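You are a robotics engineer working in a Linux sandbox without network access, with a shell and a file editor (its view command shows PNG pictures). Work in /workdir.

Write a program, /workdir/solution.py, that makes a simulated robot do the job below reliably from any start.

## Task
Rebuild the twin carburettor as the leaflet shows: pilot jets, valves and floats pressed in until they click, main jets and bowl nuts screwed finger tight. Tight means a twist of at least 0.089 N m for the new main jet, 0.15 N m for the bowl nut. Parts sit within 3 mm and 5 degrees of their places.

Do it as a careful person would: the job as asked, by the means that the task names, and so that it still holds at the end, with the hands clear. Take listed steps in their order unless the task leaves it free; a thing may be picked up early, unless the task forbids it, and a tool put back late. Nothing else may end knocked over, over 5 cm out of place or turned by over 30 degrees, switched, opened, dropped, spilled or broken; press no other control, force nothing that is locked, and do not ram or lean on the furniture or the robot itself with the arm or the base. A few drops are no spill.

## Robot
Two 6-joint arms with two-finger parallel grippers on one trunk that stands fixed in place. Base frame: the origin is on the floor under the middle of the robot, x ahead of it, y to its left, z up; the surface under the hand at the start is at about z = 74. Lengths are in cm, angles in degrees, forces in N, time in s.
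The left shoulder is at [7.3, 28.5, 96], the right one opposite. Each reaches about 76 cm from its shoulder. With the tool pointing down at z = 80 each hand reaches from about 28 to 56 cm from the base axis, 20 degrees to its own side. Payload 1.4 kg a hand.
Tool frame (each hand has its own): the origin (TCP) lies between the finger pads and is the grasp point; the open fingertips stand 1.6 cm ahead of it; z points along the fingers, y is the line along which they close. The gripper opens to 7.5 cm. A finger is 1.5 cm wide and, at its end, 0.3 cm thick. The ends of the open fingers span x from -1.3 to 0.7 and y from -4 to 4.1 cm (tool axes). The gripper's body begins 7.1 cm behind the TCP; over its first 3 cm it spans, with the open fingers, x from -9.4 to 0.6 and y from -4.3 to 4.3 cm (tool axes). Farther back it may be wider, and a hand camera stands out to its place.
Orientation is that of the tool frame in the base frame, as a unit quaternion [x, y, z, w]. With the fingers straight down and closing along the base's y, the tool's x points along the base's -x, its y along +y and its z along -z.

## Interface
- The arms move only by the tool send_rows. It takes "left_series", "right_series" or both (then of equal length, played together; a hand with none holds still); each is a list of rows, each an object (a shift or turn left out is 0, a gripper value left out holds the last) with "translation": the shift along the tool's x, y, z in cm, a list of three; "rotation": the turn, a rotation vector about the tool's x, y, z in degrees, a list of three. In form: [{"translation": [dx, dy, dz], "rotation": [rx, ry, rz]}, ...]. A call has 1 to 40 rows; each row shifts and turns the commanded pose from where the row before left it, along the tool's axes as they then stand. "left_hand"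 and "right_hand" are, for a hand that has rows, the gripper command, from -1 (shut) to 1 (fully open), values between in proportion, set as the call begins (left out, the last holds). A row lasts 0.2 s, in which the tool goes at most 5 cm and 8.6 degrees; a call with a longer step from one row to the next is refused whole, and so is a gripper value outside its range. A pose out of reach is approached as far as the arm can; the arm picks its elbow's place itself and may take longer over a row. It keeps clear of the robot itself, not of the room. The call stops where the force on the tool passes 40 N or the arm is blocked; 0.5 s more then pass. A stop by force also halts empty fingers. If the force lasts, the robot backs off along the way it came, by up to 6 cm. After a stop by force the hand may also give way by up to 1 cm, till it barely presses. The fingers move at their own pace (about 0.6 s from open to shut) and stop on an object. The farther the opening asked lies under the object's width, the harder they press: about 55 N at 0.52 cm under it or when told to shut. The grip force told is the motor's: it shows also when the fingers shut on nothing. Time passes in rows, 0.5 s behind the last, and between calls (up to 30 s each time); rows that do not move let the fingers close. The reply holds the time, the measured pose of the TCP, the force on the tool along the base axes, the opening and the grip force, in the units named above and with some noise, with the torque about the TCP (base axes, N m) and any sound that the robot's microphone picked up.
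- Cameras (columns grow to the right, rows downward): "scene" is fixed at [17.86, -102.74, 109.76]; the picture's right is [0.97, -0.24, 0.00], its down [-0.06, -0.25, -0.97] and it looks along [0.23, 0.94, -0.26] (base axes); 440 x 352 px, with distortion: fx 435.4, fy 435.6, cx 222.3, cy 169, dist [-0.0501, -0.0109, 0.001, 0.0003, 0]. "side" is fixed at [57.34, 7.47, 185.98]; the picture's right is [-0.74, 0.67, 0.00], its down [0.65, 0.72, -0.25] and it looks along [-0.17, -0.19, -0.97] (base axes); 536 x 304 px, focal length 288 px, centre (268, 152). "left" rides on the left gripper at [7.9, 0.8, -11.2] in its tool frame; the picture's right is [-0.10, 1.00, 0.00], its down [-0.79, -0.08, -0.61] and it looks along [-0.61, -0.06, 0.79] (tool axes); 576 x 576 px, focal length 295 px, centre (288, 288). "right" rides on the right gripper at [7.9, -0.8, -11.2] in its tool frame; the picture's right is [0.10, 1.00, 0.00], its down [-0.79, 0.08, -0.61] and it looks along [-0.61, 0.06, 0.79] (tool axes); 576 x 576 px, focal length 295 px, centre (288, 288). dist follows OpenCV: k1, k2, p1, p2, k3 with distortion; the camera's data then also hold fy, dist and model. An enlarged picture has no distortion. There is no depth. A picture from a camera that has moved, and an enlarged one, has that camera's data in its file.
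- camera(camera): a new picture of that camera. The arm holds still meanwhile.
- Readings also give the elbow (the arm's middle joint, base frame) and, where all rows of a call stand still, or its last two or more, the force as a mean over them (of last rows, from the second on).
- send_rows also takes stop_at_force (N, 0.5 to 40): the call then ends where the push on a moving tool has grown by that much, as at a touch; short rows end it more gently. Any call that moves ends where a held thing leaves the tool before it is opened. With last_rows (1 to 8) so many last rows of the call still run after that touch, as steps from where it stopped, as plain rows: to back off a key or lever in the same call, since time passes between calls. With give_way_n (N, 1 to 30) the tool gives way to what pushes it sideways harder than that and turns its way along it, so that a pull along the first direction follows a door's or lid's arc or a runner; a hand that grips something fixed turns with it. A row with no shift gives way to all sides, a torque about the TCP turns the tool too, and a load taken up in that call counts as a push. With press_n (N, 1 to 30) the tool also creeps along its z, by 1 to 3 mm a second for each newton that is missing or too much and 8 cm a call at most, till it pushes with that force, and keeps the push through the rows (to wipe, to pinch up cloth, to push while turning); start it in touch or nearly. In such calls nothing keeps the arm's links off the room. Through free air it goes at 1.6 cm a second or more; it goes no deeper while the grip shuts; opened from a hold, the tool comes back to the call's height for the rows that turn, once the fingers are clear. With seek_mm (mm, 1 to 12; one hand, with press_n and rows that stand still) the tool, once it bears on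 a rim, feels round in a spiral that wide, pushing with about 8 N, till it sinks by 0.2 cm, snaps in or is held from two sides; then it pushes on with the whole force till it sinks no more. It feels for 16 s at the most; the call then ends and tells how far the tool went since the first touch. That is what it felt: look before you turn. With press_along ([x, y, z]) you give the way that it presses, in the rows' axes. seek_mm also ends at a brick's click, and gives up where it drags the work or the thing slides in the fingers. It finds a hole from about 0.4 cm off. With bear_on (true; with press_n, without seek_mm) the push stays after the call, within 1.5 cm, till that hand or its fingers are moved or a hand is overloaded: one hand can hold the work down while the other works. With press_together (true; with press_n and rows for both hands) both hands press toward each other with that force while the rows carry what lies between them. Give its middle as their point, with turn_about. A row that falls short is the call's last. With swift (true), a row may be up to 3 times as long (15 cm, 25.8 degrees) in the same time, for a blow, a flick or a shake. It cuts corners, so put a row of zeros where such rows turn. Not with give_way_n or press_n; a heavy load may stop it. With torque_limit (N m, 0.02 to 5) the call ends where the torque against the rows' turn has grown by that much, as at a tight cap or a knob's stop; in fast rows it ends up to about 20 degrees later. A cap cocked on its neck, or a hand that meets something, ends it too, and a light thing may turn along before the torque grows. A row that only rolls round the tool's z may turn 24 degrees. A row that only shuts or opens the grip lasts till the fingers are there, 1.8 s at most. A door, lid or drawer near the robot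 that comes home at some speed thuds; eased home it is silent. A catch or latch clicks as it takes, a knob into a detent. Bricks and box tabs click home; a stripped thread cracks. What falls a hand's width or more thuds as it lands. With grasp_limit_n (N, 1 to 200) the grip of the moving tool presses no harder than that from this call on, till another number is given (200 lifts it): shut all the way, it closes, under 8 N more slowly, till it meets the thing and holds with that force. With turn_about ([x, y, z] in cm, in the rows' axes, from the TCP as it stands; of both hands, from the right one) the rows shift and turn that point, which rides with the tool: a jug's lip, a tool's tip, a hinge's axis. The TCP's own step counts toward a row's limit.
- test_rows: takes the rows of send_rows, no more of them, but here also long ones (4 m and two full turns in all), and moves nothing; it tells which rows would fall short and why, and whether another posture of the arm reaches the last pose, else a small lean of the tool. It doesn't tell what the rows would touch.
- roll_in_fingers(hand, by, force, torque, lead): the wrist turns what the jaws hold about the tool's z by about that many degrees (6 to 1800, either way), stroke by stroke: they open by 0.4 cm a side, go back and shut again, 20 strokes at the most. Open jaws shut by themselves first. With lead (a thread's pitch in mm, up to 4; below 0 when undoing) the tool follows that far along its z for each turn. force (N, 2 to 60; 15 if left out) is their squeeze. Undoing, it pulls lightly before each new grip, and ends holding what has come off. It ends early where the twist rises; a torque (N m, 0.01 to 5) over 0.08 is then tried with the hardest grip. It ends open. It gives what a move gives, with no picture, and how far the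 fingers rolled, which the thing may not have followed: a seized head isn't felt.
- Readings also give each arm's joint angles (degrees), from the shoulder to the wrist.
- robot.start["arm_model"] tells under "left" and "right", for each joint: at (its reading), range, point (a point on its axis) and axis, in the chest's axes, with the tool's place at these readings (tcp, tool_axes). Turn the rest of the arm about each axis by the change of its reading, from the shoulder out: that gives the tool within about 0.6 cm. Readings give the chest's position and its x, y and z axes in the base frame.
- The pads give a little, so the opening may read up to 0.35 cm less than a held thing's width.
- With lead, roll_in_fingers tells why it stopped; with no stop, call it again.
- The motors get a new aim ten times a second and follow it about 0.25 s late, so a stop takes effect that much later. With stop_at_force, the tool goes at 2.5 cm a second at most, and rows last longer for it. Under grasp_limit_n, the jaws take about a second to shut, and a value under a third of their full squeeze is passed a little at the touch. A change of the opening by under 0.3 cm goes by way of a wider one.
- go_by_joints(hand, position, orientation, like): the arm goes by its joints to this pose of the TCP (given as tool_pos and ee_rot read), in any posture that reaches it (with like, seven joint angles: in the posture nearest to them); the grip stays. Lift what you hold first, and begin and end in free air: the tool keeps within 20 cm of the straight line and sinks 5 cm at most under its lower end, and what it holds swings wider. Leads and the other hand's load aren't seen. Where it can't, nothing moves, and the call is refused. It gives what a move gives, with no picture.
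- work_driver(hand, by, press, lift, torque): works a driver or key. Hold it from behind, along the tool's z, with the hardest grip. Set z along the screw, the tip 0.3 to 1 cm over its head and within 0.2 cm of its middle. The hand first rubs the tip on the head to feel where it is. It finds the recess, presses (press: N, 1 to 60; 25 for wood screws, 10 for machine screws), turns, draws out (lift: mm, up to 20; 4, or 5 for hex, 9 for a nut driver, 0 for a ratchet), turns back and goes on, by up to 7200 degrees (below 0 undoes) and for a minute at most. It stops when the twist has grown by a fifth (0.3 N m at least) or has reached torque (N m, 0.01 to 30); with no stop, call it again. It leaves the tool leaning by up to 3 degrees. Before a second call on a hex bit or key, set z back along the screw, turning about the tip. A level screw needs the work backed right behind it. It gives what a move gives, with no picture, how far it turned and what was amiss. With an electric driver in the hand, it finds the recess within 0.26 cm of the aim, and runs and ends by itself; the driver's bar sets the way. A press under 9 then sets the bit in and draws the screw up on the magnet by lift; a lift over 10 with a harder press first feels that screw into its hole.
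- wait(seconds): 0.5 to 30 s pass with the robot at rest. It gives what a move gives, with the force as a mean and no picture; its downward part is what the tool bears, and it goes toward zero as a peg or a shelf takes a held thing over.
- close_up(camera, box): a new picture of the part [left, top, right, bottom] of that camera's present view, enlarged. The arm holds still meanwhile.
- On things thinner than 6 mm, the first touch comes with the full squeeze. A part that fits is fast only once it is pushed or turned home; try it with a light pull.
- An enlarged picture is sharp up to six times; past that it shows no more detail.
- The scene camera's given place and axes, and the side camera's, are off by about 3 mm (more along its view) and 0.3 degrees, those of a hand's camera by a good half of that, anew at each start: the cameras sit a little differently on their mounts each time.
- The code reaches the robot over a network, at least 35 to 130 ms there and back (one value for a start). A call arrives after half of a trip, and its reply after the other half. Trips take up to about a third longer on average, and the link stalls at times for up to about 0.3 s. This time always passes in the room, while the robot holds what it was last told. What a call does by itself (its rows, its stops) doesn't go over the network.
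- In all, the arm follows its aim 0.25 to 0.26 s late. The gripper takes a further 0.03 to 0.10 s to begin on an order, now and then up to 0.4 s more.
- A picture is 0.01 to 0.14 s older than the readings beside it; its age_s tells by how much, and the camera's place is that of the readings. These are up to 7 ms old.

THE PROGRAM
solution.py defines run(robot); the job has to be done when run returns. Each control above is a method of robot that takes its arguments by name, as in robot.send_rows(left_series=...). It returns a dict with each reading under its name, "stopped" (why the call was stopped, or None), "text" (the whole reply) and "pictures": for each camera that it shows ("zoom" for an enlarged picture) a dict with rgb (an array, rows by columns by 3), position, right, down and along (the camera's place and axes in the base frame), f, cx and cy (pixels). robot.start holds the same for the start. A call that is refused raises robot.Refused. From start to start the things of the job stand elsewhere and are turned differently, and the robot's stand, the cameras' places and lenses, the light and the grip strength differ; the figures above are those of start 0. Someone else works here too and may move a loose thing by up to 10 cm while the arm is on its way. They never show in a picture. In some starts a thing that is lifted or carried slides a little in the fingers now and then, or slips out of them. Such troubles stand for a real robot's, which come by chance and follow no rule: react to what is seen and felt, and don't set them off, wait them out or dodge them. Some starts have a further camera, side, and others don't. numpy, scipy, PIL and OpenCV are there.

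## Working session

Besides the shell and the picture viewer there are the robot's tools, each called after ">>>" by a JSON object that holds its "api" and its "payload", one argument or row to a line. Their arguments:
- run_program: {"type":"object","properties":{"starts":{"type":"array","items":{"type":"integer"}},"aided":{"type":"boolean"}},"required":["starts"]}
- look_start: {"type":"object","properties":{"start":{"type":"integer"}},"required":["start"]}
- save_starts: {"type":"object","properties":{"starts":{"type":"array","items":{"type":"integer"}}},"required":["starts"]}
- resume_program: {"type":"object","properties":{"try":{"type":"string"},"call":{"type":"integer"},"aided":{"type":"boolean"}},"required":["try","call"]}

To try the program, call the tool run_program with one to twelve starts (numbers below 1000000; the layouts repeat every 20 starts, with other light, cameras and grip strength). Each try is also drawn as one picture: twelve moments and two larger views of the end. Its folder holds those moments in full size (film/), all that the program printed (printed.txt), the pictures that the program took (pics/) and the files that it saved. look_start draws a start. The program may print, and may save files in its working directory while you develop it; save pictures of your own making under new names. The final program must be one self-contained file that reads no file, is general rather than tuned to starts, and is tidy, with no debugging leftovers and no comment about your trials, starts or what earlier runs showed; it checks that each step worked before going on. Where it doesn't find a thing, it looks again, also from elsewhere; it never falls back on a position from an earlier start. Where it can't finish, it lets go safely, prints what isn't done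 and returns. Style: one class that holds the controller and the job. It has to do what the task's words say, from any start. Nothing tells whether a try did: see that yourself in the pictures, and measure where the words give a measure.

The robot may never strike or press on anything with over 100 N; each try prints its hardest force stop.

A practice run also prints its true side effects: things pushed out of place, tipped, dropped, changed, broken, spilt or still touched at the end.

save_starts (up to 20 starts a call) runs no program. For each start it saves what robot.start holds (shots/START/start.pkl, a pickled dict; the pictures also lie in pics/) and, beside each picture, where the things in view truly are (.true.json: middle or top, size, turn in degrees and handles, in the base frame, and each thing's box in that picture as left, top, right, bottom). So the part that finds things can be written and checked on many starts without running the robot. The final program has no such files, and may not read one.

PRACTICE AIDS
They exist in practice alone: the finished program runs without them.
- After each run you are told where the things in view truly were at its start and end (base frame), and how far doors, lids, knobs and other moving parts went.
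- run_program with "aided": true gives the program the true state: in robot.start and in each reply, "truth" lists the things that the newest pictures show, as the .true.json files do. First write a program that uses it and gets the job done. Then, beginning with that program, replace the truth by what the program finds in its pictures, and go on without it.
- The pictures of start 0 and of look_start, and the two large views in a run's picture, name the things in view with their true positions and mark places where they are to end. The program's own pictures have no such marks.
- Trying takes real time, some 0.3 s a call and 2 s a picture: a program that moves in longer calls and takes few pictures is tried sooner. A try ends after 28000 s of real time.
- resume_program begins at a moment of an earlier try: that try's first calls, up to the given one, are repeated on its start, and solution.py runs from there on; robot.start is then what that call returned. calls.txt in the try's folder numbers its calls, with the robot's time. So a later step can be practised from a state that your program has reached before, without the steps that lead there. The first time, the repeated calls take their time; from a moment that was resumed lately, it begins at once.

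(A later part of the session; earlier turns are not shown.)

```bash
cd /workdir && cat src/f_finding.py
```

```text
from e_calibration import *


# ---------------------------------------------------------------- finding things

MAP_CORNER, MAP_SIZE, MAP_CELL = np.array([15.0, -72.0]), (200, 480), 0.3
MAP_GRID = MAP_CORNER + MAP_CELL * np.dstack(np.meshgrid(*map(range, MAP_SIZE)))
WITHIN_REACH = np.minimum(*(length(MAP_GRID - base[:2]) for base in ARM_BASE.values())) < 65


def middle_of(thing):
    return apply(thing.pose, thing.kind.middle)


def top_of(thing):
    return apply(thing.pose, thing.kind.shape.corners)[:, 2].max()


def surroundings(things, point, radius, berth=0.0):
    """The solids and surface points of the things within radius of the point, as one shape in the base frame.

    Small loose parts, which are easily knocked over, are grown by berth, and the large ones by a third of it.
    """
    def placed(thing):
        kind = thing.kind
        grown = berth * (kind.seat is not None and thing.chamber is None) / (1 if kind.lying else 3)
        return ((kind.shape.planes - [0, 0, 0, grown]) @ inverse(thing.pose), apply(thing.pose, kind.shape.middles),
                kind.shape.radii + grown, apply(thing.pose, kind.cloud + grown * unit(kind.cloud - kind.middle)))

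    planes, middles, radii, cloud = map(np.concatenate, zip(*map(placed, things)))
    near = length(middles - point) < radius + radii
    return Record(planes=planes[near].astype(np.float32), middles=middles[near], radii=radii[near],
                  cloud=cloud[length(cloud - point) < radius])


def screens_near(things, point):
    return [(surroundings(things, point, 14), np.eye(4), -0.03)]


def prepare(view):
    """Adds a view's layers: the pixels still open to explain, the map cells in range and where fine detail is thick."""
    view.open = np.pad(np.uint8(~covered(view, *view.screens[0][:2], 0.25))[4:-4, 4:-4], 4)
    rays = np.dstack([MAP_GRID, np.full(MAP_SIZE[::-1], BENCH + 5)]) - view.pose[:3, 3]
    view.near = np.uint8((rays @ view.pose[:3, 2] > 5) & (length(rays) < 58))
    fine = length(smoothed(view, 0) - cv2.GaussianBlur(smoothed(view, 0), (0, 0), 2)) ** 3
    view.detail, view.coarse = np.uint8(255 * fine / (fine + 0.05 ** 3)), smoothed(view, 1)
    view.cache.clear()


def explain(views, thing):
    """Takes a thing that has been found out of the views' open pixels; of its floors, only the edges."""
    bulk = Record(hulls=[hull for hull in thing.kind.shape.hulls
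                         if thing.kind is not TRAY and hull[:, 2].max() not in thing.kind.floors])
    for view in views:
        view.open[covered(view, bulk, thing.pose, 0.1)] = 0
        seen = outline(thing.kind.shape, thing.pose, view, most=2000)
        for pixel, along in zip(seen.pixels, seen.normals[:, ::-1] * [3, -3]):
            cv2.line(view.open, np.int32(pixel - along + 0.5), np.int32(pixel + along + 0.5), 0, 7)


def on_map(view, image, height):
    scale = len(image) / len(view.rgb)
    lens = Record(pose=view.pose, f=view.f * scale, centre=view.centre * scale)
    return from_above(lens, image, BENCH + height, MAP_CORNER, MAP_SIZE, MAP_CELL)


def mean_map(views, height, maps):
    """The mean of the views' maps, each counted where its pixels are open."""
    total, count = 0, 0.5
    for view, one in zip(views, maps):
        seen = np.float32(on_map(view, view.open, height) * view.near)
        total, count = total + seen * one, count + seen
    return total / count


def peaks(scores, apart, count):
    """Rows and columns of a map's highest peaks that lie at least apart (cm) from a higher one."""
    side = 2 * round(apart / MAP_CELL) + 1
    cells = np.argwhere((scores >= cv2.dilate(scores, np.ones((side, side)))) & (scores > 0))
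    return [tuple(cell) for cell in cells[np.argsort(-scores[tuple(cells.T)])[:count]]]


def level_search(kind, stance, views, floors, area, count):
    """The poses, with that stance on one of the floors, at which the thing's level edges best suit the views."""
    points, tangents = apply(stance, kind.shape.points), kind.shape.tangents @ stance[:3, :3].T
    level = kind.shape.sharp & (abs(tangents[:, 2]) < 0.05) & ((kind.shape.faces @ stance[2, :3]).max(1) > 0.4)
    level &= (points[:, 2] < 13) & ~hidden(kind.shape, stance, 200 * UP, points)
    points, tangents, heights = points[level], tangents[level], np.round(points[level, 2] / 0.4)
    common = [height for height in np.unique(heights) if np.mean(heights == height) > 0.1]
    yaws = np.arange(0, kind.period, math.degrees(1.5 * MAP_CELL / length(points[:, :2]).max()))
    best, poses = np.zeros(MAP_SIZE[::-1], np.float32), np.zeros((*MAP_SIZE[::-1], 2))
    for floor in floors:
        spectra = [fft2(mean_map(views, z, (edge_directions(on_map(view, view.coarse, z)) for view in views)))
                   for z in (floor + points[heights == height, 2].mean() for height in common)]
        for yaw in yaws:
            columns, rows = np.round(apply(turn("z", yaw), points)[:, :2] / MAP_CELL).astype(int).T
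            wanted, product = -(apply(turn("z", yaw), tangents)[:, :2] @ [1, 1j]) ** 2, 0
            for height, spectrum in zip(common, spectra):
                pattern, own = np.zeros_like(spectrum), heights == height
                pattern[rows[own], columns[own]] = wanted[own]
                product += spectrum * fft2(pattern).conj()
            scores = ifft2(product).real
            poses[scores > best] = floor, yaw
            best = np.maximum(best, scores)
    return [shift(*MAP_GRID[cell], BENCH + poses[cell][0]) @ turn("z", poses[cell][1]) @ stance
            for cell in peaks(best * area, 1.2, count)]


def cut_out(view, point, radius):
    reach = 1.3 * radius * view.f / max(5.0, apply(inverse(view.pose), point)[2])
    left, top = np.clip(project(view, point) - reach, 0, len(view.rgb) - 32).astype(int)
    right, bottom = np.maximum(project(view, point) + reach, 32).astype(int)
    return Record(**{**vars(view), "rgb": view.rgb[top:bottom, left:right], "centre": view.centre - [left, top],
                     "cache": {}})


def views_of(views, kind, pose, screens, count):
    """Cut-outs of the views that show most of the thing's outline from near by."""
    def worth(view):
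        return outline(kind.shape, pose, view, [*screens, *view.screens], 60).length / length((view.pose - pose)[:3, 3])

    worths = np.array([worth(view) for view in views])
    return [cut_out(views[i], apply(pose, kind.middle), kind.size / 2 + 2.5)
            for i in np.argsort(-worths)[:count] if worths[i] > 0.25 * worths.max()]


def sighting(kind, pose, views, screens, lean, reach, slack=0.06):
    """The thing, fitted to the views from this pose; its proof is the share on edges, less where little shows."""
    found = fit(looks(kind, pose), pose, views, [0.6, 0.6, 0.3, lean, lean, 6 if kind.period else 0],
                np.geomspace(reach, 0.08, 5), screens, slack=slack)
    enough = 0.01 if kind.seat is None else kind.size * (2.5 if lies(kind, pose) else 4)
    return Record(kind=kind, pose=squared(kind, found.pose), chamber=None, done=False, propped=False,
                  proof=found.share * len(views) / (len(views) + 0.3) * min(1.0, found.length / enough))


def find_large(kind, views, things):
    """Sightings of a thing that has long level edges. Only its hinge tells which way up a float is."""
    loose, found = kind.seat is not None, []
    area = MAP_GRID[..., 0] > max(thing.pose[0, 3] for thing in things) if kind is LEAFLET else WITHIN_REACH
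    poses = level_search(kind, np.eye(4), views, (0, 0.8, 1.8) if loose else (0,), area, 6 if loose else 3)
    poses += level_search(kind, upturned(kind), views, (0, 0.8, 1.8), area, 3) if loose else []
    for pose in poses:
        screens = screens_near(things, pose[:3, 3])
        shown = views_of(views, kind, pose, screens, 5)
        for yaw, reach in itertools.product(range(0, kind.period, 180), (0.4, 0.9)):
            one = sighting(kind, pose @ turn("z", yaw), shown, screens, 8 if loose else 0.3, reach)
            if kind is FLOAT:
                hinge = fit(FLOAT_HINGE, one.pose, shown, [0] * 6, (0.12, 0.08), [(kind.shape, one.pose, -0.03)], slack=0.06)
                one.proof = min(one.proof, hinge.share + 0.15)
            found.append(one)
    return found


def small_spots(views, count):
    """Points where all views show sharp detail that nothing found accounts for, with how far they stand out."""
    heights = (0.6, 1.4, 2.2, 3.0, 3.9, 5.5)
    details = [np.log1p(cv2.GaussianBlur(cv2.pyrDown(np.float32(view.detail * view.open)), (0, 0), 3) / 5)
               for view in views]
    maps = np.array([mean_map(views, z, (on_map(view, detail, z) for view, detail in zip(views, details)))
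                     for z in heights])
    scores = (maps.max(0) - 0.5 * cv2.GaussianBlur(maps.mean(0), (0, 0), 2 / MAP_CELL)) * WITHIN_REACH
    return [(np.r_[MAP_GRID[cell], BENCH + heights[maps[:, cell[0], cell[1]].argmax()]], scores[cell])
            for cell in peaks(scores, 0.9, count)]


def floor_at(things, point):
    """The height of the bench, a board, its rack, the carburettor's base plate or a chamber under the point."""
    return BENCH + max([0.0] + [height for thing in things for height in thing.kind.floors
                                if BENCH + height < point[2] + 5
                                and clearance(thing.kind.shape, thing.pose, [[*point[:2], BENCH + height - 0.3]]) < 0])


def resting_poses(kind, spot, things, standing):
    """The ways in which a small part may stand at the spot, or else lie or stand on its head there."""
    facets = [turn("z", yaw) for yaw in range(0, kind.period or 1, 20)]
    floors = {floor_at(things, point) for point in spot + circle(0.7, 0, 4)}
    if not standing:
        facets = [upturned(kind) @ facet for facet in facets]
        facets += [turn("z", yaw) @ side @ turn("z", 30) for yaw in range(0, 360, 10) for side in on_its_side(kind)]
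    elif any(thing.kind is TRAY and length(apply(thing.pose, kind.hole)[:2] - spot[:2]) < 1 for thing in things if kind.hole):
        floors = {BENCH + RACK - kind.entry}
    poses = [shift(*spot[:2], floor) @ facet for floor in floors for facet in facets]
    return [pose for pose in poses if -1.1 < spot[2] - apply(pose, kind.middle)[2] < 0.9 + abs(pose[2, 2]) * kind.middle[2]]


def vote(kind, pose, moves, views, screens, leeway=1):
    """The pose, shifted by that one of the moves with which it suits all the views best, after its score."""
    middle, total = apply(pose, kind.middle), np.zeros(len(moves))
    for view in views:
        if seen := agreement(looks(kind, pose), pose, view, length(moves).max() + 0.06, 0.08, screens):
            steps = (project(view, middle + moves) - project(view, middle)) / seen.scale + seen.steps
            scores = cv2.dilate(seen.scores.copy(), np.ones((leeway, leeway)))
            total += cv2.remap(scores, steps[None].astype(np.float32), None, cv2.INTER_LINEAR)[0]
    return total.max() / len(views), shift(*moves[total.argmax()]) @ pose


def find_small(spot, views, things, standing):
    """Sightings at the spot of the small parts that are still missing."""
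    screens, found = screens_near(things, spot), []
    shown = views_of(views, VALVE, shift(*spot - VALVE.middle), screens, 4)
    moves = np.mgrid[-1.3:1.35:0.07, -1.3:1.35:0.07, :1].reshape(3, -1).T
    for kind in (kind for kind in missing(things) if kind.lying and shown):
        votes = [vote(kind, pose, moves, shown, screens) for pose in resting_poses(kind, spot, things, standing)]
        found += [sighting(kind, pose, shown, screens, 10 if lies(kind, pose) else 0.5, 0.25)
                  for score, pose in sorted(votes, key=lambda item: -item[0])[:1 if standing else 4] if score > 0.15]
    return found


def find_again(part, view, radius, screens):
    """The fit of a resting part to an enlarged view, within radius of where it is thought to be."""
    kind, middle = part.kind, shift(*middle_of(part))
    if lies(kind, part.pose):
        lean = min((lean for _, lean in kind.lying), key=lambda lean: abs(lean - angle(UP, part.pose[:3, 2])))
        flat = middle @ turn("z", heading(part.pose[:3, 2])) @ turn("y", lean) @ shift(*-kind.middle)
        poses = [spun(pose, middle, yaw) for pose in (flat, part.pose)[part.propped:] for yaw in (0, -4, 4, -8, 8)]
        spread = [0.08, 0.3, 0.3, 3, 2, 15]
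    else:
        lean = 0.5 if kind.lying and abs(part.pose[2, 2]) > 0.995 else 5
        poses, spread = [aimed(part.pose, UP * part.pose[2, 2]) if lean < 1 else part.pose], [0.3, 0.3, 0.15, lean, lean, 6]
    poses = [pose @ turn("z", twist) for pose in poses for twist in twists_of(kind)]
    return match(looks(kind, part.pose), poses, view, radius, spread[:5] + [spread[5] if kind.period else 0], screens)


def spread_out(kind, pose, view, screens):
    """How much of the picture a thing's outline runs through; edges that fall together there count once."""
    pixels = outline(kind.shape, pose, view, [*screens, *view.screens]).pixels
    cell = 0.04 * kind.size * view.f / apply(inverse(view.pose) @ pose, kind.middle)[2]
    return len(np.unique(np.round(pixels / cell) @ [1, 1j]))


def find_held(part, view, radius, screens):
    """The fit of a held part that may have slid between the pads by up to radius (cm), and swung about them."""
    def slipped(pose, slide, depth, swing):
        pivot = view.tool @ shift(*PAD)
        return shift(*slide * across + depth * np.cross(across, aside)) @ pivot @ turn("y", swing) @ inverse(pivot) @ pose

    def fit_from(pose, reach=3):
        found = fit(kind.shape, pose, [view], [0.2, 0.2, 0.2, 1.5, 1.5, 3 if kind.period else 0],
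                    np.geomspace(reach, 0.5, 4) * kind.shape.spacing, screens)
        found.share *= min(1.0, spread_out(kind, found.pose, view, screens) / enough)
        return found

    def best(fits, count):
        return sorted(fits, key=lambda found: -found.share)[:count]

    kind, aside, expected, chance = part.kind, view.tool[:3, 1], view.tool @ part.grip, np.random.default_rng(0)
    across = unit(np.cross(aside, apply(expected, kind.middle) - view.pose[:3, 3]))
    enough = 0.9 * spread_out(kind, expected, view, screens)
    unmoved, = best([fit_from(expected @ turn("z", twist), reach) for twist in twists_of(kind) for reach in (2.5, 5)], 1)
    if unmoved.share > 0.62:
        return unmoved
    moves = np.mgrid[-radius:radius:0.05, -0.2:0.21:0.05].reshape(2, -1).T @ [across, aside]
    swings, depths = int(4 * radius + 1), int(min(radius, kind.size / 5) / 0.6)
    fits = [fit_from(max((vote(kind, slipped(expected, 0, depth / 2, 6 * swing) @ turn("z", twist), moves, [view], screens)
                          for twist in twists_of(kind)), key=lambda item: item[0])[1])
            for swing in range(-swings, swings + 1) for depth in range(-depths, depths + 1)]
    for count in (6, 3, 2, 1):
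        fits += [fit_from(slipped(one.pose, *step))
                 for one in best(fits, count) for step in [(0, 0, 0), *chance.normal(0, [0.1, 0.3, 3], (3, 3))]]
    return max(unmoved, *best(fits, 1), key=lambda found: found.share * (1.15 if found is unmoved else 1))


def in_sight(kind, pose, view, screens):
    """Whether enough of a thing with this pose would show in the view to tell if it is there."""
    return view is not None and outline(kind.shape, pose, view, [*screens, *view.screens], 60).length > 2 * kind.size


def proved(kind, found, view):
    """Whether a fit has enough of the thing's outline on edges, and a gasket's colour."""
    return (found.share * min(1.0, found.length / (2 * kind.size)) > 0.4
            and (kind is not GASKET or shows_green(view, found.pose)))


def colours(view, points):
    return cv2.remap(view.rgb, project(view, points)[None].astype(np.float32), None, cv2.INTER_LINEAR)[0].astype(float)


def shows_ring(view, pose):
    """Whether the black sealing ring of a valve with this pose is to be seen."""
    def brightness(radius, z):
        points = apply(pose, circle(radius, z))
        return colours(view, points[np.argsort(length(points - view.pose[:3, 3]))[:11]]).mean(1)

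    ring = min((brightness(0.415, z) for z in (0.38, 0.46, 0.54)), key=np.sum)
    return np.mean(ring < 0.65 * np.minimum(brightness(0.4, 0.2), brightness(0.5, 1.2))) > 0.6


def shows_brass(view, kind, pose):
    heads = [circle(0.2, share * kind.height, 6) for share in np.linspace(0.5, 0.95, 6)]
    red, _, blue = colours(view, apply(pose, np.vstack(heads))).T
    return np.mean(blue < 0.46 * red) > 0.25


def is_green(rgb):
    return (rgb[..., 1] > 1.2 * rgb[..., 0] + 3) & (rgb[..., 1] > rgb[..., 2])


def shows_green(view, pose):
    """Whether the colour of a gasket with this pose is to be seen; its edges are those of the bare rim."""
    return is_green(colours(view, apply(pose, rounded(2.95, 3.85, 0.72, 0.2)))).mean() > 0.25


def green_frame(start, masks):
    """The pose near start at which the masks show a gasket's frame green and its hole not, after how well they do."""
    corners = rounded(2.9, 3.8, 0, 0.1)
    ring = np.linspace(corners, np.roll(corners, 1, axis=0), 6, endpoint=False).reshape(-1, 3)
    marks, signs = np.vstack([ring, 0.65 * ring]), np.repeat([1, -1], len(ring)) / len(ring) / len(masks)
    chance, states = np.random.default_rng(0), np.zeros((150, 6))
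    for spread in (2, *np.geomspace(0.7, 0.06, 14)):
        states = np.repeat(states, 20, axis=0)
        states += chance.normal(0, spread, states.shape) * [1, 1, 0.7, 15, 15, 25]
        turns = Rotation.from_rotvec(states[:, 3:], degrees=True).as_matrix()
        points, scores = apply(start, marks @ turns.transpose(0, 2, 1) + states[:, None, :3]), 0
        for mask in masks:
            blur = (0.15 + 0.3 * spread) * mask.f / length((start - mask.pose)[:3, 3])
            green = cv2.GaussianBlur(np.float32(mask.rgb), (0, 0), blur)
            scores += cv2.remap(green, np.float32(project(mask, points)), None, cv2.INTER_LINEAR) @ signs
        states = states[np.argsort(-scores)[:50]]
    pose = nudged(start, states[0])
    return scores.max(), pose if pose[2, 2] > 0 else pose @ upturned(GASKET)


def green_mask(view, things):
    """The view with a mask for its picture: the green that no known gasket accounts for."""
    green = is_green(view.rgb)
    for thing in (thing for thing in things if thing.kind is GASKET):
        green &= ~covered(view, GASKET.shape, thing.pose, 0.2)
    return Record(**{**vars(view), "rgb": np.uint8(green), "open": view.open | green})


def find_gaskets(views, things):
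    """Sightings of gaskets, however they lean, where the views agree on green and where one may hang from a dowel."""
    masks, heights, found = [green_mask(view, things) for view in views], np.arange(0.1, 15, 0.6), []
    votes = np.array([cv2.GaussianBlur(mean_map(masks, z, (on_map(mask, mask.rgb, z) for mask in masks)) ** 8,
                                       (0, 0), 3 / MAP_CELL) for z in heights])
    poses = [shift(*MAP_GRID[row, column], BENCH + 0.5 + heights[votes[:, row, column].argmax()])
             for row, column in peaks(votes.sum(0) * WITHIN_REACH, 4, 5)]
    poses += [thing.pose @ at @ shift(0, 5 * side, -3.6) @ turn("x", 90)
              for thing in things if thing.kind is CARB for at in CHAMBERS for side in SIDES]
    for pose in poses:
        screens, best = screens_near(things, pose[:3, 3]), 0
        for depth in (0, 2.5, -2.5):
            if (best > 0.15 or not depth) and (shown := views_of(masks, GASKET, pose, screens, 6)):
                score, frame = green_frame(shift(*depth * unit((pose - shown[0].pose)[:3, 3])) @ pose, shown)
                if score > 0.15:
                    found.append(sighting(GASKET, frame, views_of(views, GASKET, frame, screens, 6), screens, 8, 0.4))
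                best, pose = (score, frame) if score > best else (best, pose)
    return found


def find_resting(spot, views, things):
    """Sightings of small parts that stand or lie flat at the spot, from each of the enlarged views by itself."""
    found = [one for view in views for standing in (True, False) for one in find_small(spot, [view], things, standing)]
    return [one for one in sorted(found, key=lambda one: -one.proof)[:6] if one.proof > 0.25]


def find_propped(spot, views, things):
    """Sightings of small parts that lean on something near the spot; it takes two enlarged views to tell how."""
    moves, found = np.mgrid[-2:2.1:0.16, -2:2.1:0.16, -0.8:1.3:0.16].reshape(3, -1).T, []
    moves = moves[distances(surroundings(things, spot, 4), np.eye(4), spot + moves, 0.5) > 0.25]
    stances = [shift(*spot) @ turn("z", yaw) @ turn("y", lean) for lean in range(20, 170, 14)
               for yaw in np.arange(0, 355, 15 / math.sin(math.radians(lean)))]
    stances = [stance for stance in stances
               if any(abs(stance[:3, 2] @ unit(spot - view.pose[:3, 3])) < 0.85 for view in views)]
    for kind in (kind for kind in missing(things) if kind.lying and len(views) > 1 and len(moves)):
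        votes = [vote(kind, stance @ shift(*-kind.middle), moves, views, [], 5) for stance in stances]
        found += [sighting(kind, pose, views, screens_near(things, spot), 10, 0.3, slack=0.15)
                  for score, pose in sorted(votes, key=lambda item: -item[0])[:6] if score > 0.2]
    return [Record(**{**vars(one), "propped": True}) for one in found if one.proof > 0.3]


def cross_check(sightings, views, things):
    """The sightings, also turned end for end, each proved anew in every view by itself, as their aims differ a little."""
    found = sightings + [Record(**{**vars(one), "pose": spun(one.pose, shift(*middle_of(one)), 180)})
                         for one in sightings if lies(one.kind, one.pose) and not one.propped]
    for one in found:
        fits = [find_again(one, view, 0.9, screens_near(things, middle_of(one))) for view in views]
        apart = length(apply(fits[0].pose, one.kind.middle) - apply(fits[-1].pose, one.kind.middle))
        one.proof = (sum(f.share * f.length for f in fits) / max(sum(f.length for f in fits), 4 * one.kind.size)
                     - 0.2 * np.clip(apart - 0.4, 0, 0.5) - 0.04 * one.propped)
        one.pose = squared(one.kind, max(fits, key=lambda f: f.share * f.length).pose)
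        if one.kind is VALVE:
            one.proof += 0.1 if any(shows_ring(view, f.pose) for view, f in zip(views, fits)) else -0.06
        elif not any(shows_brass(view, one.kind, f.pose) for view, f in zip(views, fits)):
            one.proof -= 0.2
    return found


def missing(things):
    counts = [(CARB, 1), (TRAY, 2), (LEAFLET, 1), *((kind, 2) for kind in reversed(LEAFLET_ORDER))]
    return [kind for kind, count in counts if sum(thing.kind is kind for thing in things) < count]


def vacant(things, point, margin):
    return clearance(surroundings(things, point, 1), np.eye(4), [point]) > margin


def admit(sightings, views, things, least):
    """Adds to the things the best of the sightings that are proved, still missing and not inside something else."""
    for new in sorted(sightings, key=lambda thing: -thing.proof):
        kind = new.kind
        double = any(thing.kind is kind and length(middle_of(thing) - middle_of(new)) < kind.size / 4
                     for thing in things)
        inside = kind.lying and not vacant(things, apply(new.pose, kind.holds[0].point), 0.1)
        if new.proof > least and not double and not inside and any(one is kind for one in missing(things)):
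            things.append(new)
            explain(views, new)


def find_things(views, things):
    """Adds what the views show to the things; gives the spots that deserve a closer look, the likeliest first."""
    for thing in things:
        explain(views, thing)
    for kind in missing(things):
        if kind is GASKET:
            admit(find_gaskets(views, things), views, things, 0.35)
        elif not kind.lying:
            admit(find_large(kind, views, things), views, things, 0.42)
    spots, doubts = small_spots(views, 60), []
    for spot, _ in spots:
        spot[2] += np.clip(floor_at(things, spot) + 0.6 - spot[2], 0, 0.8)
    admit([found for spot, _ in spots for found in find_small(spot, views, things, True)], views, things, 0.5)
    for spot, score in spots:
        if vacant(things, spot, 0.15):
            found = find_small(spot, views, things, True) + find_small(spot, views, things, False)
            remote = max(0, min(length(middle_of(thing) - spot) for thing in things if thing.kind is not LEAFLET) - 15)
            doubts += [(score + 2.5 * max(thing.proof for thing in found) - remote / 20, spot)] if found else []
    return [spot for _, spot in sorted(doubts, key=lambda item: -item[0])]
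```

```bash
cd /workdir && cat src/d_things.py src/c_vision.py
```

```text
from c_vision import *


# ---------------------------------------------------------------- the things of the job

RIM = 10.8
RACK = 3.4
CHAMBERS = (shift(-5.5, 0, RIM), shift(5.5, 0, RIM))
SIDES = (-1, 1)

# In tool axes: the middle of the pads, the corners of the fingertips and the camera.
PAD = np.array([0.2, 0.0, 1.28])
TIP = np.array([[-0.38, 0.0, 1.6], [0.63, 0.0, 1.6]])
EYE = np.array([7.9, 0.0, -11.2])


def frame_pieces(low, high, at=np.eye(4)):
    """The rounded frame that a chamber's wall and a gasket have in common."""
    pieces = [loft([rounded(3.3, 4.2, 0.91, low), rounded(3.3, 4.2, 0.91, high), rounded(2.6, 3.5, 0.53, high),
                    rounded(2.6, 3.5, 0.53, low)], at, solid=False)]
    for half in (at, at @ turn("z", 180)):
        pieces += [block((2.6, 3.3), (-3.5, 3.5), (low, high), half, seen=False),
                   block((-3.1, 3.1), (3.5, 4.2), (low, high), half, 0.3, seen=False)]
    return pieces


def ear_pieces(height):
    return [lathe([(0.65, 0), (0.65, height), (0.31, height), (0.31, 0)], shift(0, 4.65 * side)) for side in SIDES]


def chamber_pieces(at):
    pieces = frame_pieces(-0.8, 0, at) + [
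        lathe([(0.635, -0.8), (0.635, 1.55), (0.585, 1.6), (0.505, 1.6), (0.395, 1.5)], at),
        lathe([(0.525, -0.8), (0.525, 0.6), (0.375, 0.6), (0.255, 0.5)], at @ shift(0, -1.8)),
        lathe([(0.685, -0.8), (0.685, 0), (0.525, 0), (0.415, -0.1)], at @ shift(0, 1.7)),
        block((-3.2, 3.2), (-4.1, 4.1), (-1.2, -0.8), at, 0.9, seen=False)]
    for side in SIDES:
        dowel, fork = at @ shift(0, 4.65 * side), at @ shift(0.95 * side, 3)
        pieces += [lathe([(0.65, -0.78), (0.65, -0.05), (0.6, 0), (0.25, 0), (0.25, 0.945), (0.1, 1.1)], dowel),
                   block((-0.2, 0.2), (-0.375, 0.375), (-0.8, 0.98), fork),
                   block((-0.2, 0.2), (-0.375, -0.335), (0.98, 1.5), fork),
                   block((-0.2, 0.2), (0.335, 0.375), (0.98, 1.5), fork),
                   block((-0.2, 0.2), (-0.375, 0.375), (0.5, 1.5), fork, seen=False)]
    return pieces


def body_pieces():
    pieces = [block((-11.2, 11.2), (-7, 5.4), (0, 1.2)), block((-9, 9), (-4.5, 3), (4.5, 8), seen=False)]
    for side in SIDES:
        pieces += [lathe([(4.5, 1.2), (4.5, 2.5), (3, 4.2), (3.2, 9.6)], shift(5.5 * side), seen=False),
                   lathe([(2.5, -5.3), (3, 5.4)], shift(5.5 * side, 0, 6.5) @ turn("x", -90), seen=False)]
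    return pieces


def float_pieces():
    rings = [rounded(0.66 - inset, 2.38 - inset, 0.51 - inset, z)
             for inset, z in ((0.175, 0), (0, 0.175), (0, 2.195), (0.175, 2.37))]
    return [loft(rings, shift(1.695 * side, -0.26)) for side in SIDES] + [
        block((-1.19, 1.19), (1.22, 2.07), (1.85, 2.07)), block((-0.6, 0.6), (2.07, 3.21), (1.87, 2.07)),
        lathe([(0.12, -1.18), (0.12, 1.18)], shift(0, 3, 1.98) @ turn("y", 90))]


def bowl_pieces():
    return ear_pieces(0.4) + [
        loft([rounded(3.3, 4.2, 0.91, 0), rounded(3.3, 4.2, 0.91, 0.4), rounded(2.8, 3.7, 0.65, 0.4),
              *(rounded(2.8 - inset, 3.7 - inset, 0.65 - inset, z)
                for inset, z in ((0, 2.8), (0.04, 2.93), (0.13, 3.04), (0.28, 3.1)))]),
        loft([rounded(2.6, 3.5, 0.53, z) for z in (0, 0.2)], solid=False),
        lathe([(1.31, 3.1), (1.31, 3.5), (1.02, 3.5), (0.93, 3.41)]),
        block((-0.08, 0.08), (1.3, 3.05), (3.1, 3.3)), block((-0.08, 0.08), (-3.05, -1.3), (3.1, 3.3))]


def tray_pieces():
    return [block((-10, 10), (-12, 12), (0, 0.8)), block((-9, 9), (-11.2, -8.4), (0.8, 3.4)),
            lathe([(0.55, 0.8), (0.55, 2.1), (0.45, 2.2)], shift(5, -3.8)),
            *(block((0.8, 9.2), (y - 0.4, y + 0.4), (0.8, 1.8)) for y in (3.1, 8.5)),
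            *(lathe([(radius, 3.39), (radius, 3.4)], shift(x, -9.8))
              for x, radius in ((-6.6, 0.41), (2.2, 0.27), (6.6, 0.42)))]


def finger_pieces(opening, levels, stroke=0):
    """levels: each a z of the tool with the finger's back and front edge and its inner and outer face there."""
    return [loft([rounded((front - back) / 2, (outer - inner) / 2 + stroke / 4, 0, z)
                  + [(front + back) / 2, side * (opening + inner + outer - stroke / 2) / 2, 0]
                  for z, back, front, inner, outer in levels]) for side in SIDES]


def hand_shape(opening, stroke=0):
    """The space that the gripper and its camera take up while the fingers close by stroke from this opening."""
    reach = max(4.7, opening / 2 + 2.7)
    fingers = finger_pieces(opening, ((-6.2, -9.4, 0.7, 0.3, 2.4), (-5.1, -9.4, 0.7, 0.25, 2.4),
                                      (-3.5, -5.5, 0.7, 0.18, 1.5), (-2, -3.85, 0.7, 0.1, 1.0),
                                      (-0.42, -2.22, 0.7, 0.02, 0.62), (0.97, -0.92, 0.7, 0, 0.38),
                                      (1.38, -0.92, 0.66, 0, 0.31), (1.6, -0.38, 0.63, 0, 0.27)), stroke)
    shape = make_shape(fingers + [
        block((-9.7, 0.9), (-reach, reach), (-8.5, -6.0)), lathe([(3.3, -20), (3.3, -8.3)], shift(-4.4)),
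        block((-1.5, 8.5), (-1.2, 1.2), (-13.2, -11.8)), block((8.3, 10.7), (-2.3, 2.3), (-14, -11.4))], 0.15)
    tip = shape.points[:, 2] > -0.4
    shape.cloud = np.vstack([shape.corners[shape.corners[:, 2] > -7], shape.corners[shape.corners[:, 0] > 8],
                             shape.points[tip], thinned(shape.points[~tip], 2.2)])
    return shape


def fingertips(opening):
    shape = make_shape(finger_pieces(opening, ((-2, -3.85, 0.7, 0.2, 0.94), (-0.42, -2.22, 0.7, 0.02, 0.51),
                                               (1.4, -0.45, 0.7, -0.01, 0.19), (1.6, -0.1, 0.55, 0.03, 0.19))), 0.04)
    tip = shape.points[:, 2] > -0.3
    shape.points, shape.tangents, shape.faces = shape.points[tip], shape.tangents[tip], shape.faces[tip]
    return contour_of(shape)


Hold = collections.namedtuple("Hold", "point width turn", defaults=[np.eye(4)])


def girths(*places):
    """Holds across the axis of a turned part, from their heights and widths."""
    return [Hold((0, 0, z), width) for z, width in places]


def by_the_ends(height):
    return [Hold((0, y, height / 2), height, turn("x", 90 * side)) for side in SIDES for y in (0, -0.25, 0.25)]


def make_kind(name, pieces, spacing, ring=(), **traits):
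    """A kind of thing, with its origin at its foot. The traits of a part are:

    ring: the heights between which it wears a black sealing ring.
    seat: its place in a chamber. period: the turn after which it looks the same (0 if round).
    holds: where the pads may take it, each with the width there and the turn of the hand.
    makeshifts: further holds that only serve to move it about. ledge: how low the fingertips may reach at its head.
    squeeze: the grip (N). release: how far the fingers may open in the chamber.
    graze: how far the hand's generous outline may overlap the chamber's, as planned and as the part is then held.
    pins: the points that have to meet the chamber's holes, dowels or forks. entry: how far over its seat they first do.
    sink: how far it has to go on from there to count as entered. outlook: how wide a picture shows its seat's setting.
    push: the most that may be needed to click it in (N). twist: the torque that screws it tight, with a margin (N m).
    thread: how far over its seat the thread begins.
    lying: the height of its foot and its lean, for each way to rest on its side. hole: its place in a board's rack.
    tips: the turns about its x at which a large part that has fallen over is set down on the way to its foot.
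    """
    shape = make_shape(pieces, spacing)
    low, high = shape.corners.min(0), shape.corners.max(0)
    cloud = np.vstack([thinned(shape.corners, 2 * spacing), thinned(shape.points[shape.sharp], 4 * spacing)])
    usual = {"seat": None, "period": 0, "holds": [], "makeshifts": [], "ledge": math.inf, "squeeze": 30, "release": 0.8,
             "graze": (0.15, 0.5), "pins": [(0, 0, 0)], "sink": 0.4, "outlook": 8, "push": 0, "twist": 0, "thread": 0,
             "lying": [], "tips": (), "hole": None, "floors": ()}
    return Record(name=name, pieces=pieces, shape=shape, contour=contour_of(shape, ring), cloud=cloud,
                  middle=(low + high) / 2, height=high[2], size=length(high - low), **{**usual, **traits})


TUBE = make_kind("emulsion tube", [lathe([
    (0.26, 0), (0.375, 0.12), (0.375, 2.3), (0.55, 2.3), (0.55, 2.44), (0.52, 2.47), (0.55, 2.5), (0.55, 3.155),
    (0.52, 3.2), (0.375, 3.2), (0.275, 3.1)])], 0.04,
    seat=shift(0, 0, -0.7), holds=girths((2.75, 1.1)),
    makeshifts=girths((0.4, 0.75), (1.4, 0.75), (3.2, 1.1)) + by_the_ends(3.2),
    release=0.3, entry=2.3, lying=[(0.37, 85.6)], hole=(-6.6, -9.8, RACK))
PILOT = make_kind("pilot jet", [lathe([
    (0.14, 0), (0.24, 0.1), (0.24, 1.2), (0.382, 1.2), (0.422, 1.24), (0.422, 2.155), (0.382, 2.2), (0.075, 2.2),
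    (0.075, 2.19)]), lathe([(0.26, 0.89), (0.26, 1.05)])], 0.04,
    ring=(0.89, 1.05), seat=shift(0, -1.8, -0.6), holds=girths((1.78, 0.84)),
    makeshifts=girths((0.4, 0.5), (1.45, 0.84), (2.15, 0.84)) + by_the_ends(2.2),
    ledge=1.46, release=0.3, entry=1.2, push=16, lying=[(0.42, 90)], hole=(2.2, -9.8, RACK))
VALVE = make_kind("float valve", [lathe([
    (0.28, 0), (0.4, 0.12), (0.4, 0.78), (0.46, 0.78), (0.5, 0.82), (0.5, 1.54), (0.46, 1.58), (0.16, 1.58),
    (0.16, 1.68), (0.1, 1.74)]), lathe([(0.415, 0.36), (0.415, 0.56)])], 0.04,
    ring=(0.36, 0.56), seat=shift(0, 1.7, -0.78), holds=[Hold((x, 0, 1.52), 1.0) for x in (0, -0.15, 0.13)],
    makeshifts=girths((0.12, 0.82), (1.15, 1.0), (1.65, 1.0)) + by_the_ends(1.74),
    release=0.14, graze=(0.06, 0.1), entry=0.78, sink=-0.1, push=22, lying=[(0.5, 90)], hole=(6.6, -9.8, RACK))
MAIN = make_kind("main jet", [
    lathe([(0.17, 0), (0.25, 0.08), (0.25, 0.6)]), lathe([(0.08, 1.49), (0.08, 1.5)]),
    loft([hexagon(0.78, 0.6), hexagon(0.9, 0.66), hexagon(0.9, 1.44), hexagon(0.78, 1.5)])], 0.04,
    seat=shift(0, 0, 1.9), period=60, holds=girths((1.12, 0.9)),
    makeshifts=girths((0.1, 0.5), (1.5, 0.9)) + by_the_ends(1.5),
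    ledge=0.68, entry=0.6, sink=0.2, twist=0.165, thread=0.24, lying=[(0.45, 90)], hole=(-2.2, -9.8, RACK))
FLOAT = make_kind(
    "float", float_pieces(), 0.1, seat=shift(0, 0, -0.75), period=360,
    holds=[Hold((0, 1.0, 1.4), 4.7, turn("z", 90 * side)) for side in SIDES], tips=(90, 180),
    pins=[(0.95 * side, 3, 1.98) for side in SIDES], entry=0.75, sink=0.2, outlook=14, push=13)
FLOAT_HINGE = make_shape(float_pieces()[2:], 0.05)
GASKET = make_kind(
    "gasket", frame_pieces(0, 0.2) + ear_pieces(0.2), 0.1, seat=shift(), period=180,
    holds=[Hold((0, 0, 0.15), 6.6, turn("z", 90))],
    makeshifts=[Hold((x, y, 0.15), 0.7, turn("z", yaw + half)) for half in (0, 180)
                for x, y, yaw in ((2.95, 0, 90), (2.95, -2.3, 90), (2.95, 2.3, 90), (-1.6, 3.85, 0), (1.6, 3.85, 0))]
    + [Hold((x, 3.6, 0.1), 0.2, turn("x", 90 * side)) for x in (-2.7, 2.7) for side in SIDES],
    tips=(50,), squeeze=6, pins=[(0, 4.65 * side, 0) for side in SIDES], entry=1.65, sink=0.9, outlook=16)
BOWL = make_kind(
    "bowl", bowl_pieces(), 0.12, seat=shift(0, 0, 0.2), period=180, holds=[Hold((0, 0, 1.8), 5.6, turn("z", 90))],
    makeshifts=[Hold((0, y, 0.2), 6.6, turn("z", 90)) for y in (0, -2.2, 2.2)], tips=(58, 180),
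    pins=[(0, 4.65 * side, 0) for side in SIDES], entry=1.45, sink=1.0, outlook=40)
NUT = make_kind("bowl nut", [
    lathe([(0.85, 0), (0.9, 0.05), (0.9, 2.77), (1.25, 2.77), (1.25, 2.89), (1.21, 2.93)]),
    lathe([(0.74, 0), (0.74, 0.01)]), loft([hexagon(1.7, 2.93), hexagon(1.7, 3.86), hexagon(1.58, 3.93)])], 0.06,
    seat=shift(0, 0, 0.93), period=60, holds=girths((3.45, 1.7)),
    makeshifts=girths((0.6, 1.8), (1.6, 1.8)) + by_the_ends(3.93),
    ledge=3.08, entry=2.77, outlook=16, twist=0.28, thread=0.46, lying=[(0.89, 82.7), (2.26, 112.4)])
LEAFLET_ORDER = (TUBE, PILOT, VALVE, MAIN, FLOAT, GASKET, BOWL, NUT)

CHAMBER_PIECES = [piece for at in CHAMBERS for piece in chamber_pieces(at)]
CARB = make_kind("carburettor", CHAMBER_PIECES + body_pieces(), 0.1, period=360, floors=(1.2, RIM - 0.8))
TRAY = make_kind("parts board", tray_pieces(), 0.3, period=360, floors=(0.8, 1.8, RACK),
                 holds=[Hold((x, -9.8, 2.6), 2.8, turn("z", yaw)) for x in (-4.4, 0, 2.2, 4.4) for yaw in (0, 180)])
LEAFLET = make_kind("leaflet", [block((0, 0.2), (-21, 21), (0, 30), shift(0, 0, 0.2) @ turn("y", 30))], 0.3, period=360)
STAND = make_kind("robot's stand", [block((-12, 16), (-43, 43), (83, 89))], 0.5)
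OWN_STAND = Record(kind=STAND, pose=np.eye(4), chamber=None)
WRIST = make_kind("wrist", [lathe([(4, 0), (4, 11)]), block((-11, 0), (-4, 4), (-3.6, 7))], 0.5)


def lies(kind, pose):
    return bool(kind.lying) and abs(pose[2, 2]) < 0.7


def on_its_side(kind):
    return [shift(-kind.height / 2, 0, foot) @ turn("y", lean) for foot, lean in kind.lying]


def upturned(kind):
    return shift(0, 0, kind.height) @ turn("y", 180)


def tipped(kind, degrees):
    pose = turn("x", degrees) @ shift(*-kind.middle)
    return raised(pose, -apply(pose, kind.cloud)[:, 2].min())


def squared(kind, pose):
    """The pose of a part that lies, rolled so that its x points down: the fingers will roll it as they need."""
    return pose @ turn("z", heading(-pose[2, :2])) if lies(kind, pose) else pose


def twisted_like(kind, pose, other):
    """The pose, turned about its axis as near to the other as will do just as well for that kind."""
    twist = heading((inverse(pose) @ aimed(other, pose[:3, 2]))[:3, 0])
    return pose @ turn("z", twist - wrap(twist, kind.period) if kind.period >= 180 else twist)


def twists_of(kind):
    """The turns about its axis to try on a part whose hexagon may stand any way."""
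    return (0, -15, 15, 30) if kind.period == 60 else (0,)


def looks(kind, pose):
    """The edges to look for: on a turned part that lies, the shine runs lengthwise and drowns the creases."""
    return kind.contour if lies(kind, pose) else kind.shape


@functools.lru_cache(maxsize=2)
def assembly(seated):
    """The chambers with their large parts, given as pairs of a name and a chamber."""
    return make_shape(CHAMBER_PIECES + [
        loft(piece.rings, CHAMBERS[chamber] @ kind.seat @ piece.at, piece.seen, piece.solid)
        for kind in LEAFLET_ORDER for chamber in (0, 1) if (kind.name, chamber) in seated for piece in kind.pieces], 0.08)
from b_shapes import *


# ---------------------------------------------------------------- matching shapes to pictures

def outline(shape, pose, view, screens=(), most=500):
    """The shape's edge samples that the view can see: points (own axes), pixels, image normals, length (cm)."""
    eye = view.pose[:3, 3]
    facing = np.einsum("nfi,ni->nf", shape.faces, apply(inverse(pose), eye) - shape.points) > 0
    index = np.nonzero(np.where(shape.sharp, facing.any(1), facing[:, 0] != facing[:, 1]))[0]
    pixels = project(view, apply(pose, shape.points[index]))
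    index = index[((pixels > 4) & (pixels < np.array(view.rgb.shape[1::-1]) - 5)).all(1)]
    stride = max(1, math.ceil(len(index) / most))
    index = index[::stride]
    for screen in [(shape, pose, -0.03), *screens]:
        index = index[~hidden(screen[0], screen[1], eye, apply(pose, shape.points[index]), screen[2])]
    points = shape.points[index]
    pixels = project(view, apply(pose, points))
    along = unit(project(view, apply(pose, points + 0.01 * shape.tangents[index])) - pixels)
    return Record(points=points, pixels=pixels, normals=along[:, ::-1] * [1, -1],
                  length=len(index) * stride * shape.spacing)


def smoothed(view, level):
    """The picture with evened-out contrast, halved in size level times."""
    if level not in view.cache:
        view.cache[level] = cv2.pyrDown(smoothed(view, level - 1)) if level else cv2.GaussianBlur(
            np.log(np.arange(256, dtype=np.float32) + 40)[view.rgb], (0, 0), 0.8)
    return view.cache[level]


def edges_across(view, seen, reach):
    """Offsets (pixels) and strengths (0 to 1) of the picture's edges along each normal of an outline."""
    level = min(3, max(0, math.ceil(math.log2(reach / 8))))
    scale, count = 2 ** level, math.ceil(reach / 2 ** level) + 2
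    steps = np.arange(-count, count + 1)
    spots = (seen.pixels / scale)[:, None] + steps[:, None] * seen.normals[:, None]
    along = (seen.normals[:, ::-1] * [1, -1])[:, None]
    lines = [cv2.remap(smoothed(view, level), (spots + k * along).astype(np.float32), None, cv2.INTER_LINEAR,
                       borderMode=cv2.BORDER_REPLICATE) for k in (-1.5, 0, 1.5)]
    profile = sum(lines) / 3
    slope, sideways = length(profile[:, 2:] - profile[:, :-2]) / 2, length(lines[2] - lines[0])[:, 2:-2] / 3
    before, middle, after = slope[:, :-2], slope[:, 1:-1], slope[:, 2:]
    peak = (middle > before) & (middle >= after) & (sideways < 0.6 * middle)
    fine = 0.5 * (after - before) / np.maximum(2 * middle - before - after, 1e-6)
    return (steps[2:-2] + np.where(peak, fine, 0)) * scale, peak * middle ** 2 / (middle ** 2 + 0.025 ** 2)


def fit(shape, pose, views, spread, reaches, screens=(), prior=None, slack=0.0):
    """Moves the pose until the shape's edges lie on the pictures' edges.

    spread: how far (cm, degrees, own axes) it may be from prior. reaches: how far (cm) to look, round by round.
    slack: how far (cm) each view's own aim may be off. Gives the pose, the share of the outline that lies on
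    edges, the outline's length and the pose's uncertainty.
    """
    prior = pose if prior is None else prior
    stiffness = 1 / np.square(np.r_[spread, np.full(2 * len(views), slack)] + 1e-4)
    aims = np.zeros(2 * len(views))
    result = Record(pose=pose, share=0.0, length=0.0, sigma=np.array(spread, float))
    for reach in reaches:
        terms = []
        for i, view in enumerate(views):
            seen = outline(shape, pose, view, [*screens, *view.screens])
            if len(seen.points) < 8:
                continue
            to_camera = inverse(view.pose) @ pose
            local = apply(to_camera, seen.points)
            zoom = view.f / np.median(local[:, 2])
            pull = np.column_stack([seen.normals, -np.sum(seen.normals * local[:, :2], axis=1) / local[:, 2]])
            pull = (pull * view.f / local[:, 2:]) @ to_camera[:3, :3]
            rates = np.zeros((len(pull), len(stiffness)))
            rates[:, :3], rates[:, 3:6] = pull, np.radians(np.cross(seen.points, pull))
            rates[:, 6 + 2 * i:8 + 2 * i] = seen.normals * zoom
            seen.pixels += aims[2 * i:2 * i + 2] * zoom
            width = max(2.5, reach * zoom)
            terms.append((rates, *edges_across(view, seen, width), width, seen.length))
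        if not terms:
            return result
        state, step = np.r_[offset(prior, pose), aims], np.zeros(len(stiffness))
        for narrow in (0.6, 0.5, 0.4, 0.3, 0.3):
            matrix, vector, on_edges = np.diag(stiffness), -stiffness * state, 0.0
            for rates, offsets, strengths, width, span in terms:
                sigma = max(1.0, narrow * width)
                weights = strengths * np.exp(-0.5 * ((offsets - (rates @ step)[:, None]) / sigma) ** 2)
                best = np.arange(len(weights)), weights.argmax(1)
                weighted = rates.T * weights[best] * min(1.0, 60 / len(rates)) / sigma ** 2
                matrix, vector = matrix + weighted @ rates, vector + weighted @ offsets[best]
                on_edges += span * weights[best].mean()
            step = np.linalg.solve(matrix, vector)
        pose, aims = nudged(pose, step[:6]), aims + step[6:]
        total = sum(term[4] for term in terms)
        result = Record(pose=pose, share=on_edges / total, length=total / len(terms),
                        sigma=np.sqrt(np.diag(np.linalg.inv(matrix)))[:6])
    return result


def edge_directions(image):
    """Per pixel the edge's direction as a complex number of doubled angle, fading where there is none."""
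    across, down = (cv2.Sobel(image, cv2.CV_32F, *order, scale=1 / 8) for order in ((1, 0), (0, 1)))
    xx, yy, xy = ((a * b) @ np.ones(3, np.float32) for a, b in ((across, across), (down, down), (across, down)))
    return (np.dstack([xx - yy, 2 * xy]) / (xx + yy + np.float32(0.04 ** 2))[..., None]).view(np.complex64)[..., 0]


def agreement(shape, pose, view, radius, cell, screens):
    """The outline, with how well its directions agree with the picture's when it is slid across it.

    It is slid by up to radius (cm) in steps of about cell (cm), which are scale pixels long.
    """
    seen = outline(shape, pose, view, [*screens, *view.screens], most=160)
    if len(seen.points) < 8:
        return None
    zoom = view.f / apply(inverse(view.pose), pose[:3, 3])[2]
    level = min(3, max(0, round(math.log2(cell * zoom))))
    seen.scale = 2 ** level
    seen.steps = min(60, math.ceil(radius * zoom / seen.scale))
    if (level, "directions") not in view.cache:
        view.cache[level, "directions"] = np.pad(edge_directions(smoothed(view, level)), 61)
    windows = np.lib.stride_tricks.sliding_window_view(view.cache[level, "directions"], (2 * seen.steps + 1,) * 2)
    columns, rows = np.round(seen.pixels / seen.scale).astype(int).T + 61 - seen.steps
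    wanted = ((seen.normals @ [1, -1j]) ** 2).astype(np.complex64)
    seen.scores = np.tensordot(wanted, windows[rows, columns], 1).real / len(rows)
    return seen


def slid(shape, pose, view, radius, screens):
    """The pose, moved by up to radius (cm) at about its height to where it suits the view best, after its score."""
    seen = agreement(shape, pose, view, radius, shape.spacing, screens)
    if seen is None:
        return 0.0, pose
    pixels = (np.array(cv2.minMaxLoc(seen.scores)[3]) - seen.steps) * seen.scale
    ray = apply(pose, seen.points.mean(0)) - view.pose[:3, 3]
    move = view.pose[:3, :2] @ pixels * (ray @ view.pose[:3, 2]) / view.f
    weighted = ray * [1, 1, 4 + 30 * move @ move]
    move -= ray * (move @ weighted) / (ray @ weighted)
    return seen.scores.max() * math.sqrt(seen.length), shift(*move) @ pose


def match(shape, poses, view, radius, spread, screens):
    """The best fit within radius (cm) of any of the poses; the first is the expected one and is favoured."""
    def fit_from(start, reach, favour=1.0):
        found = fit(shape, start, [view], spread, np.geomspace(reach, 0.5, 5) * shape.spacing, screens)
        return favour * found.share * math.sqrt(found.length), found

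    if view is None:
        return Record(pose=poses[0], share=0.0, length=0.0)
    first, *rest = (slid(shape, pose, view, radius, screens) for pose in poses)
    fits = [fit_from(start, reach, 1.05 if start is first[1] else 1.0)
            for _, start in [first, *sorted(rest, key=lambda item: -item[0])[:2]] for reach in (2.5, 5)]
    if max(found.share for _, found in fits) < 0.5:
        moves = np.random.default_rng(0).normal(0, 0.25, (20, 3)) * [1, 1, 0.7]
        fits += [fit_from(shift(*move) @ poses[0], 4, 0.9) for move in moves]
    return max(fits, key=lambda item: item[0])[1]
```

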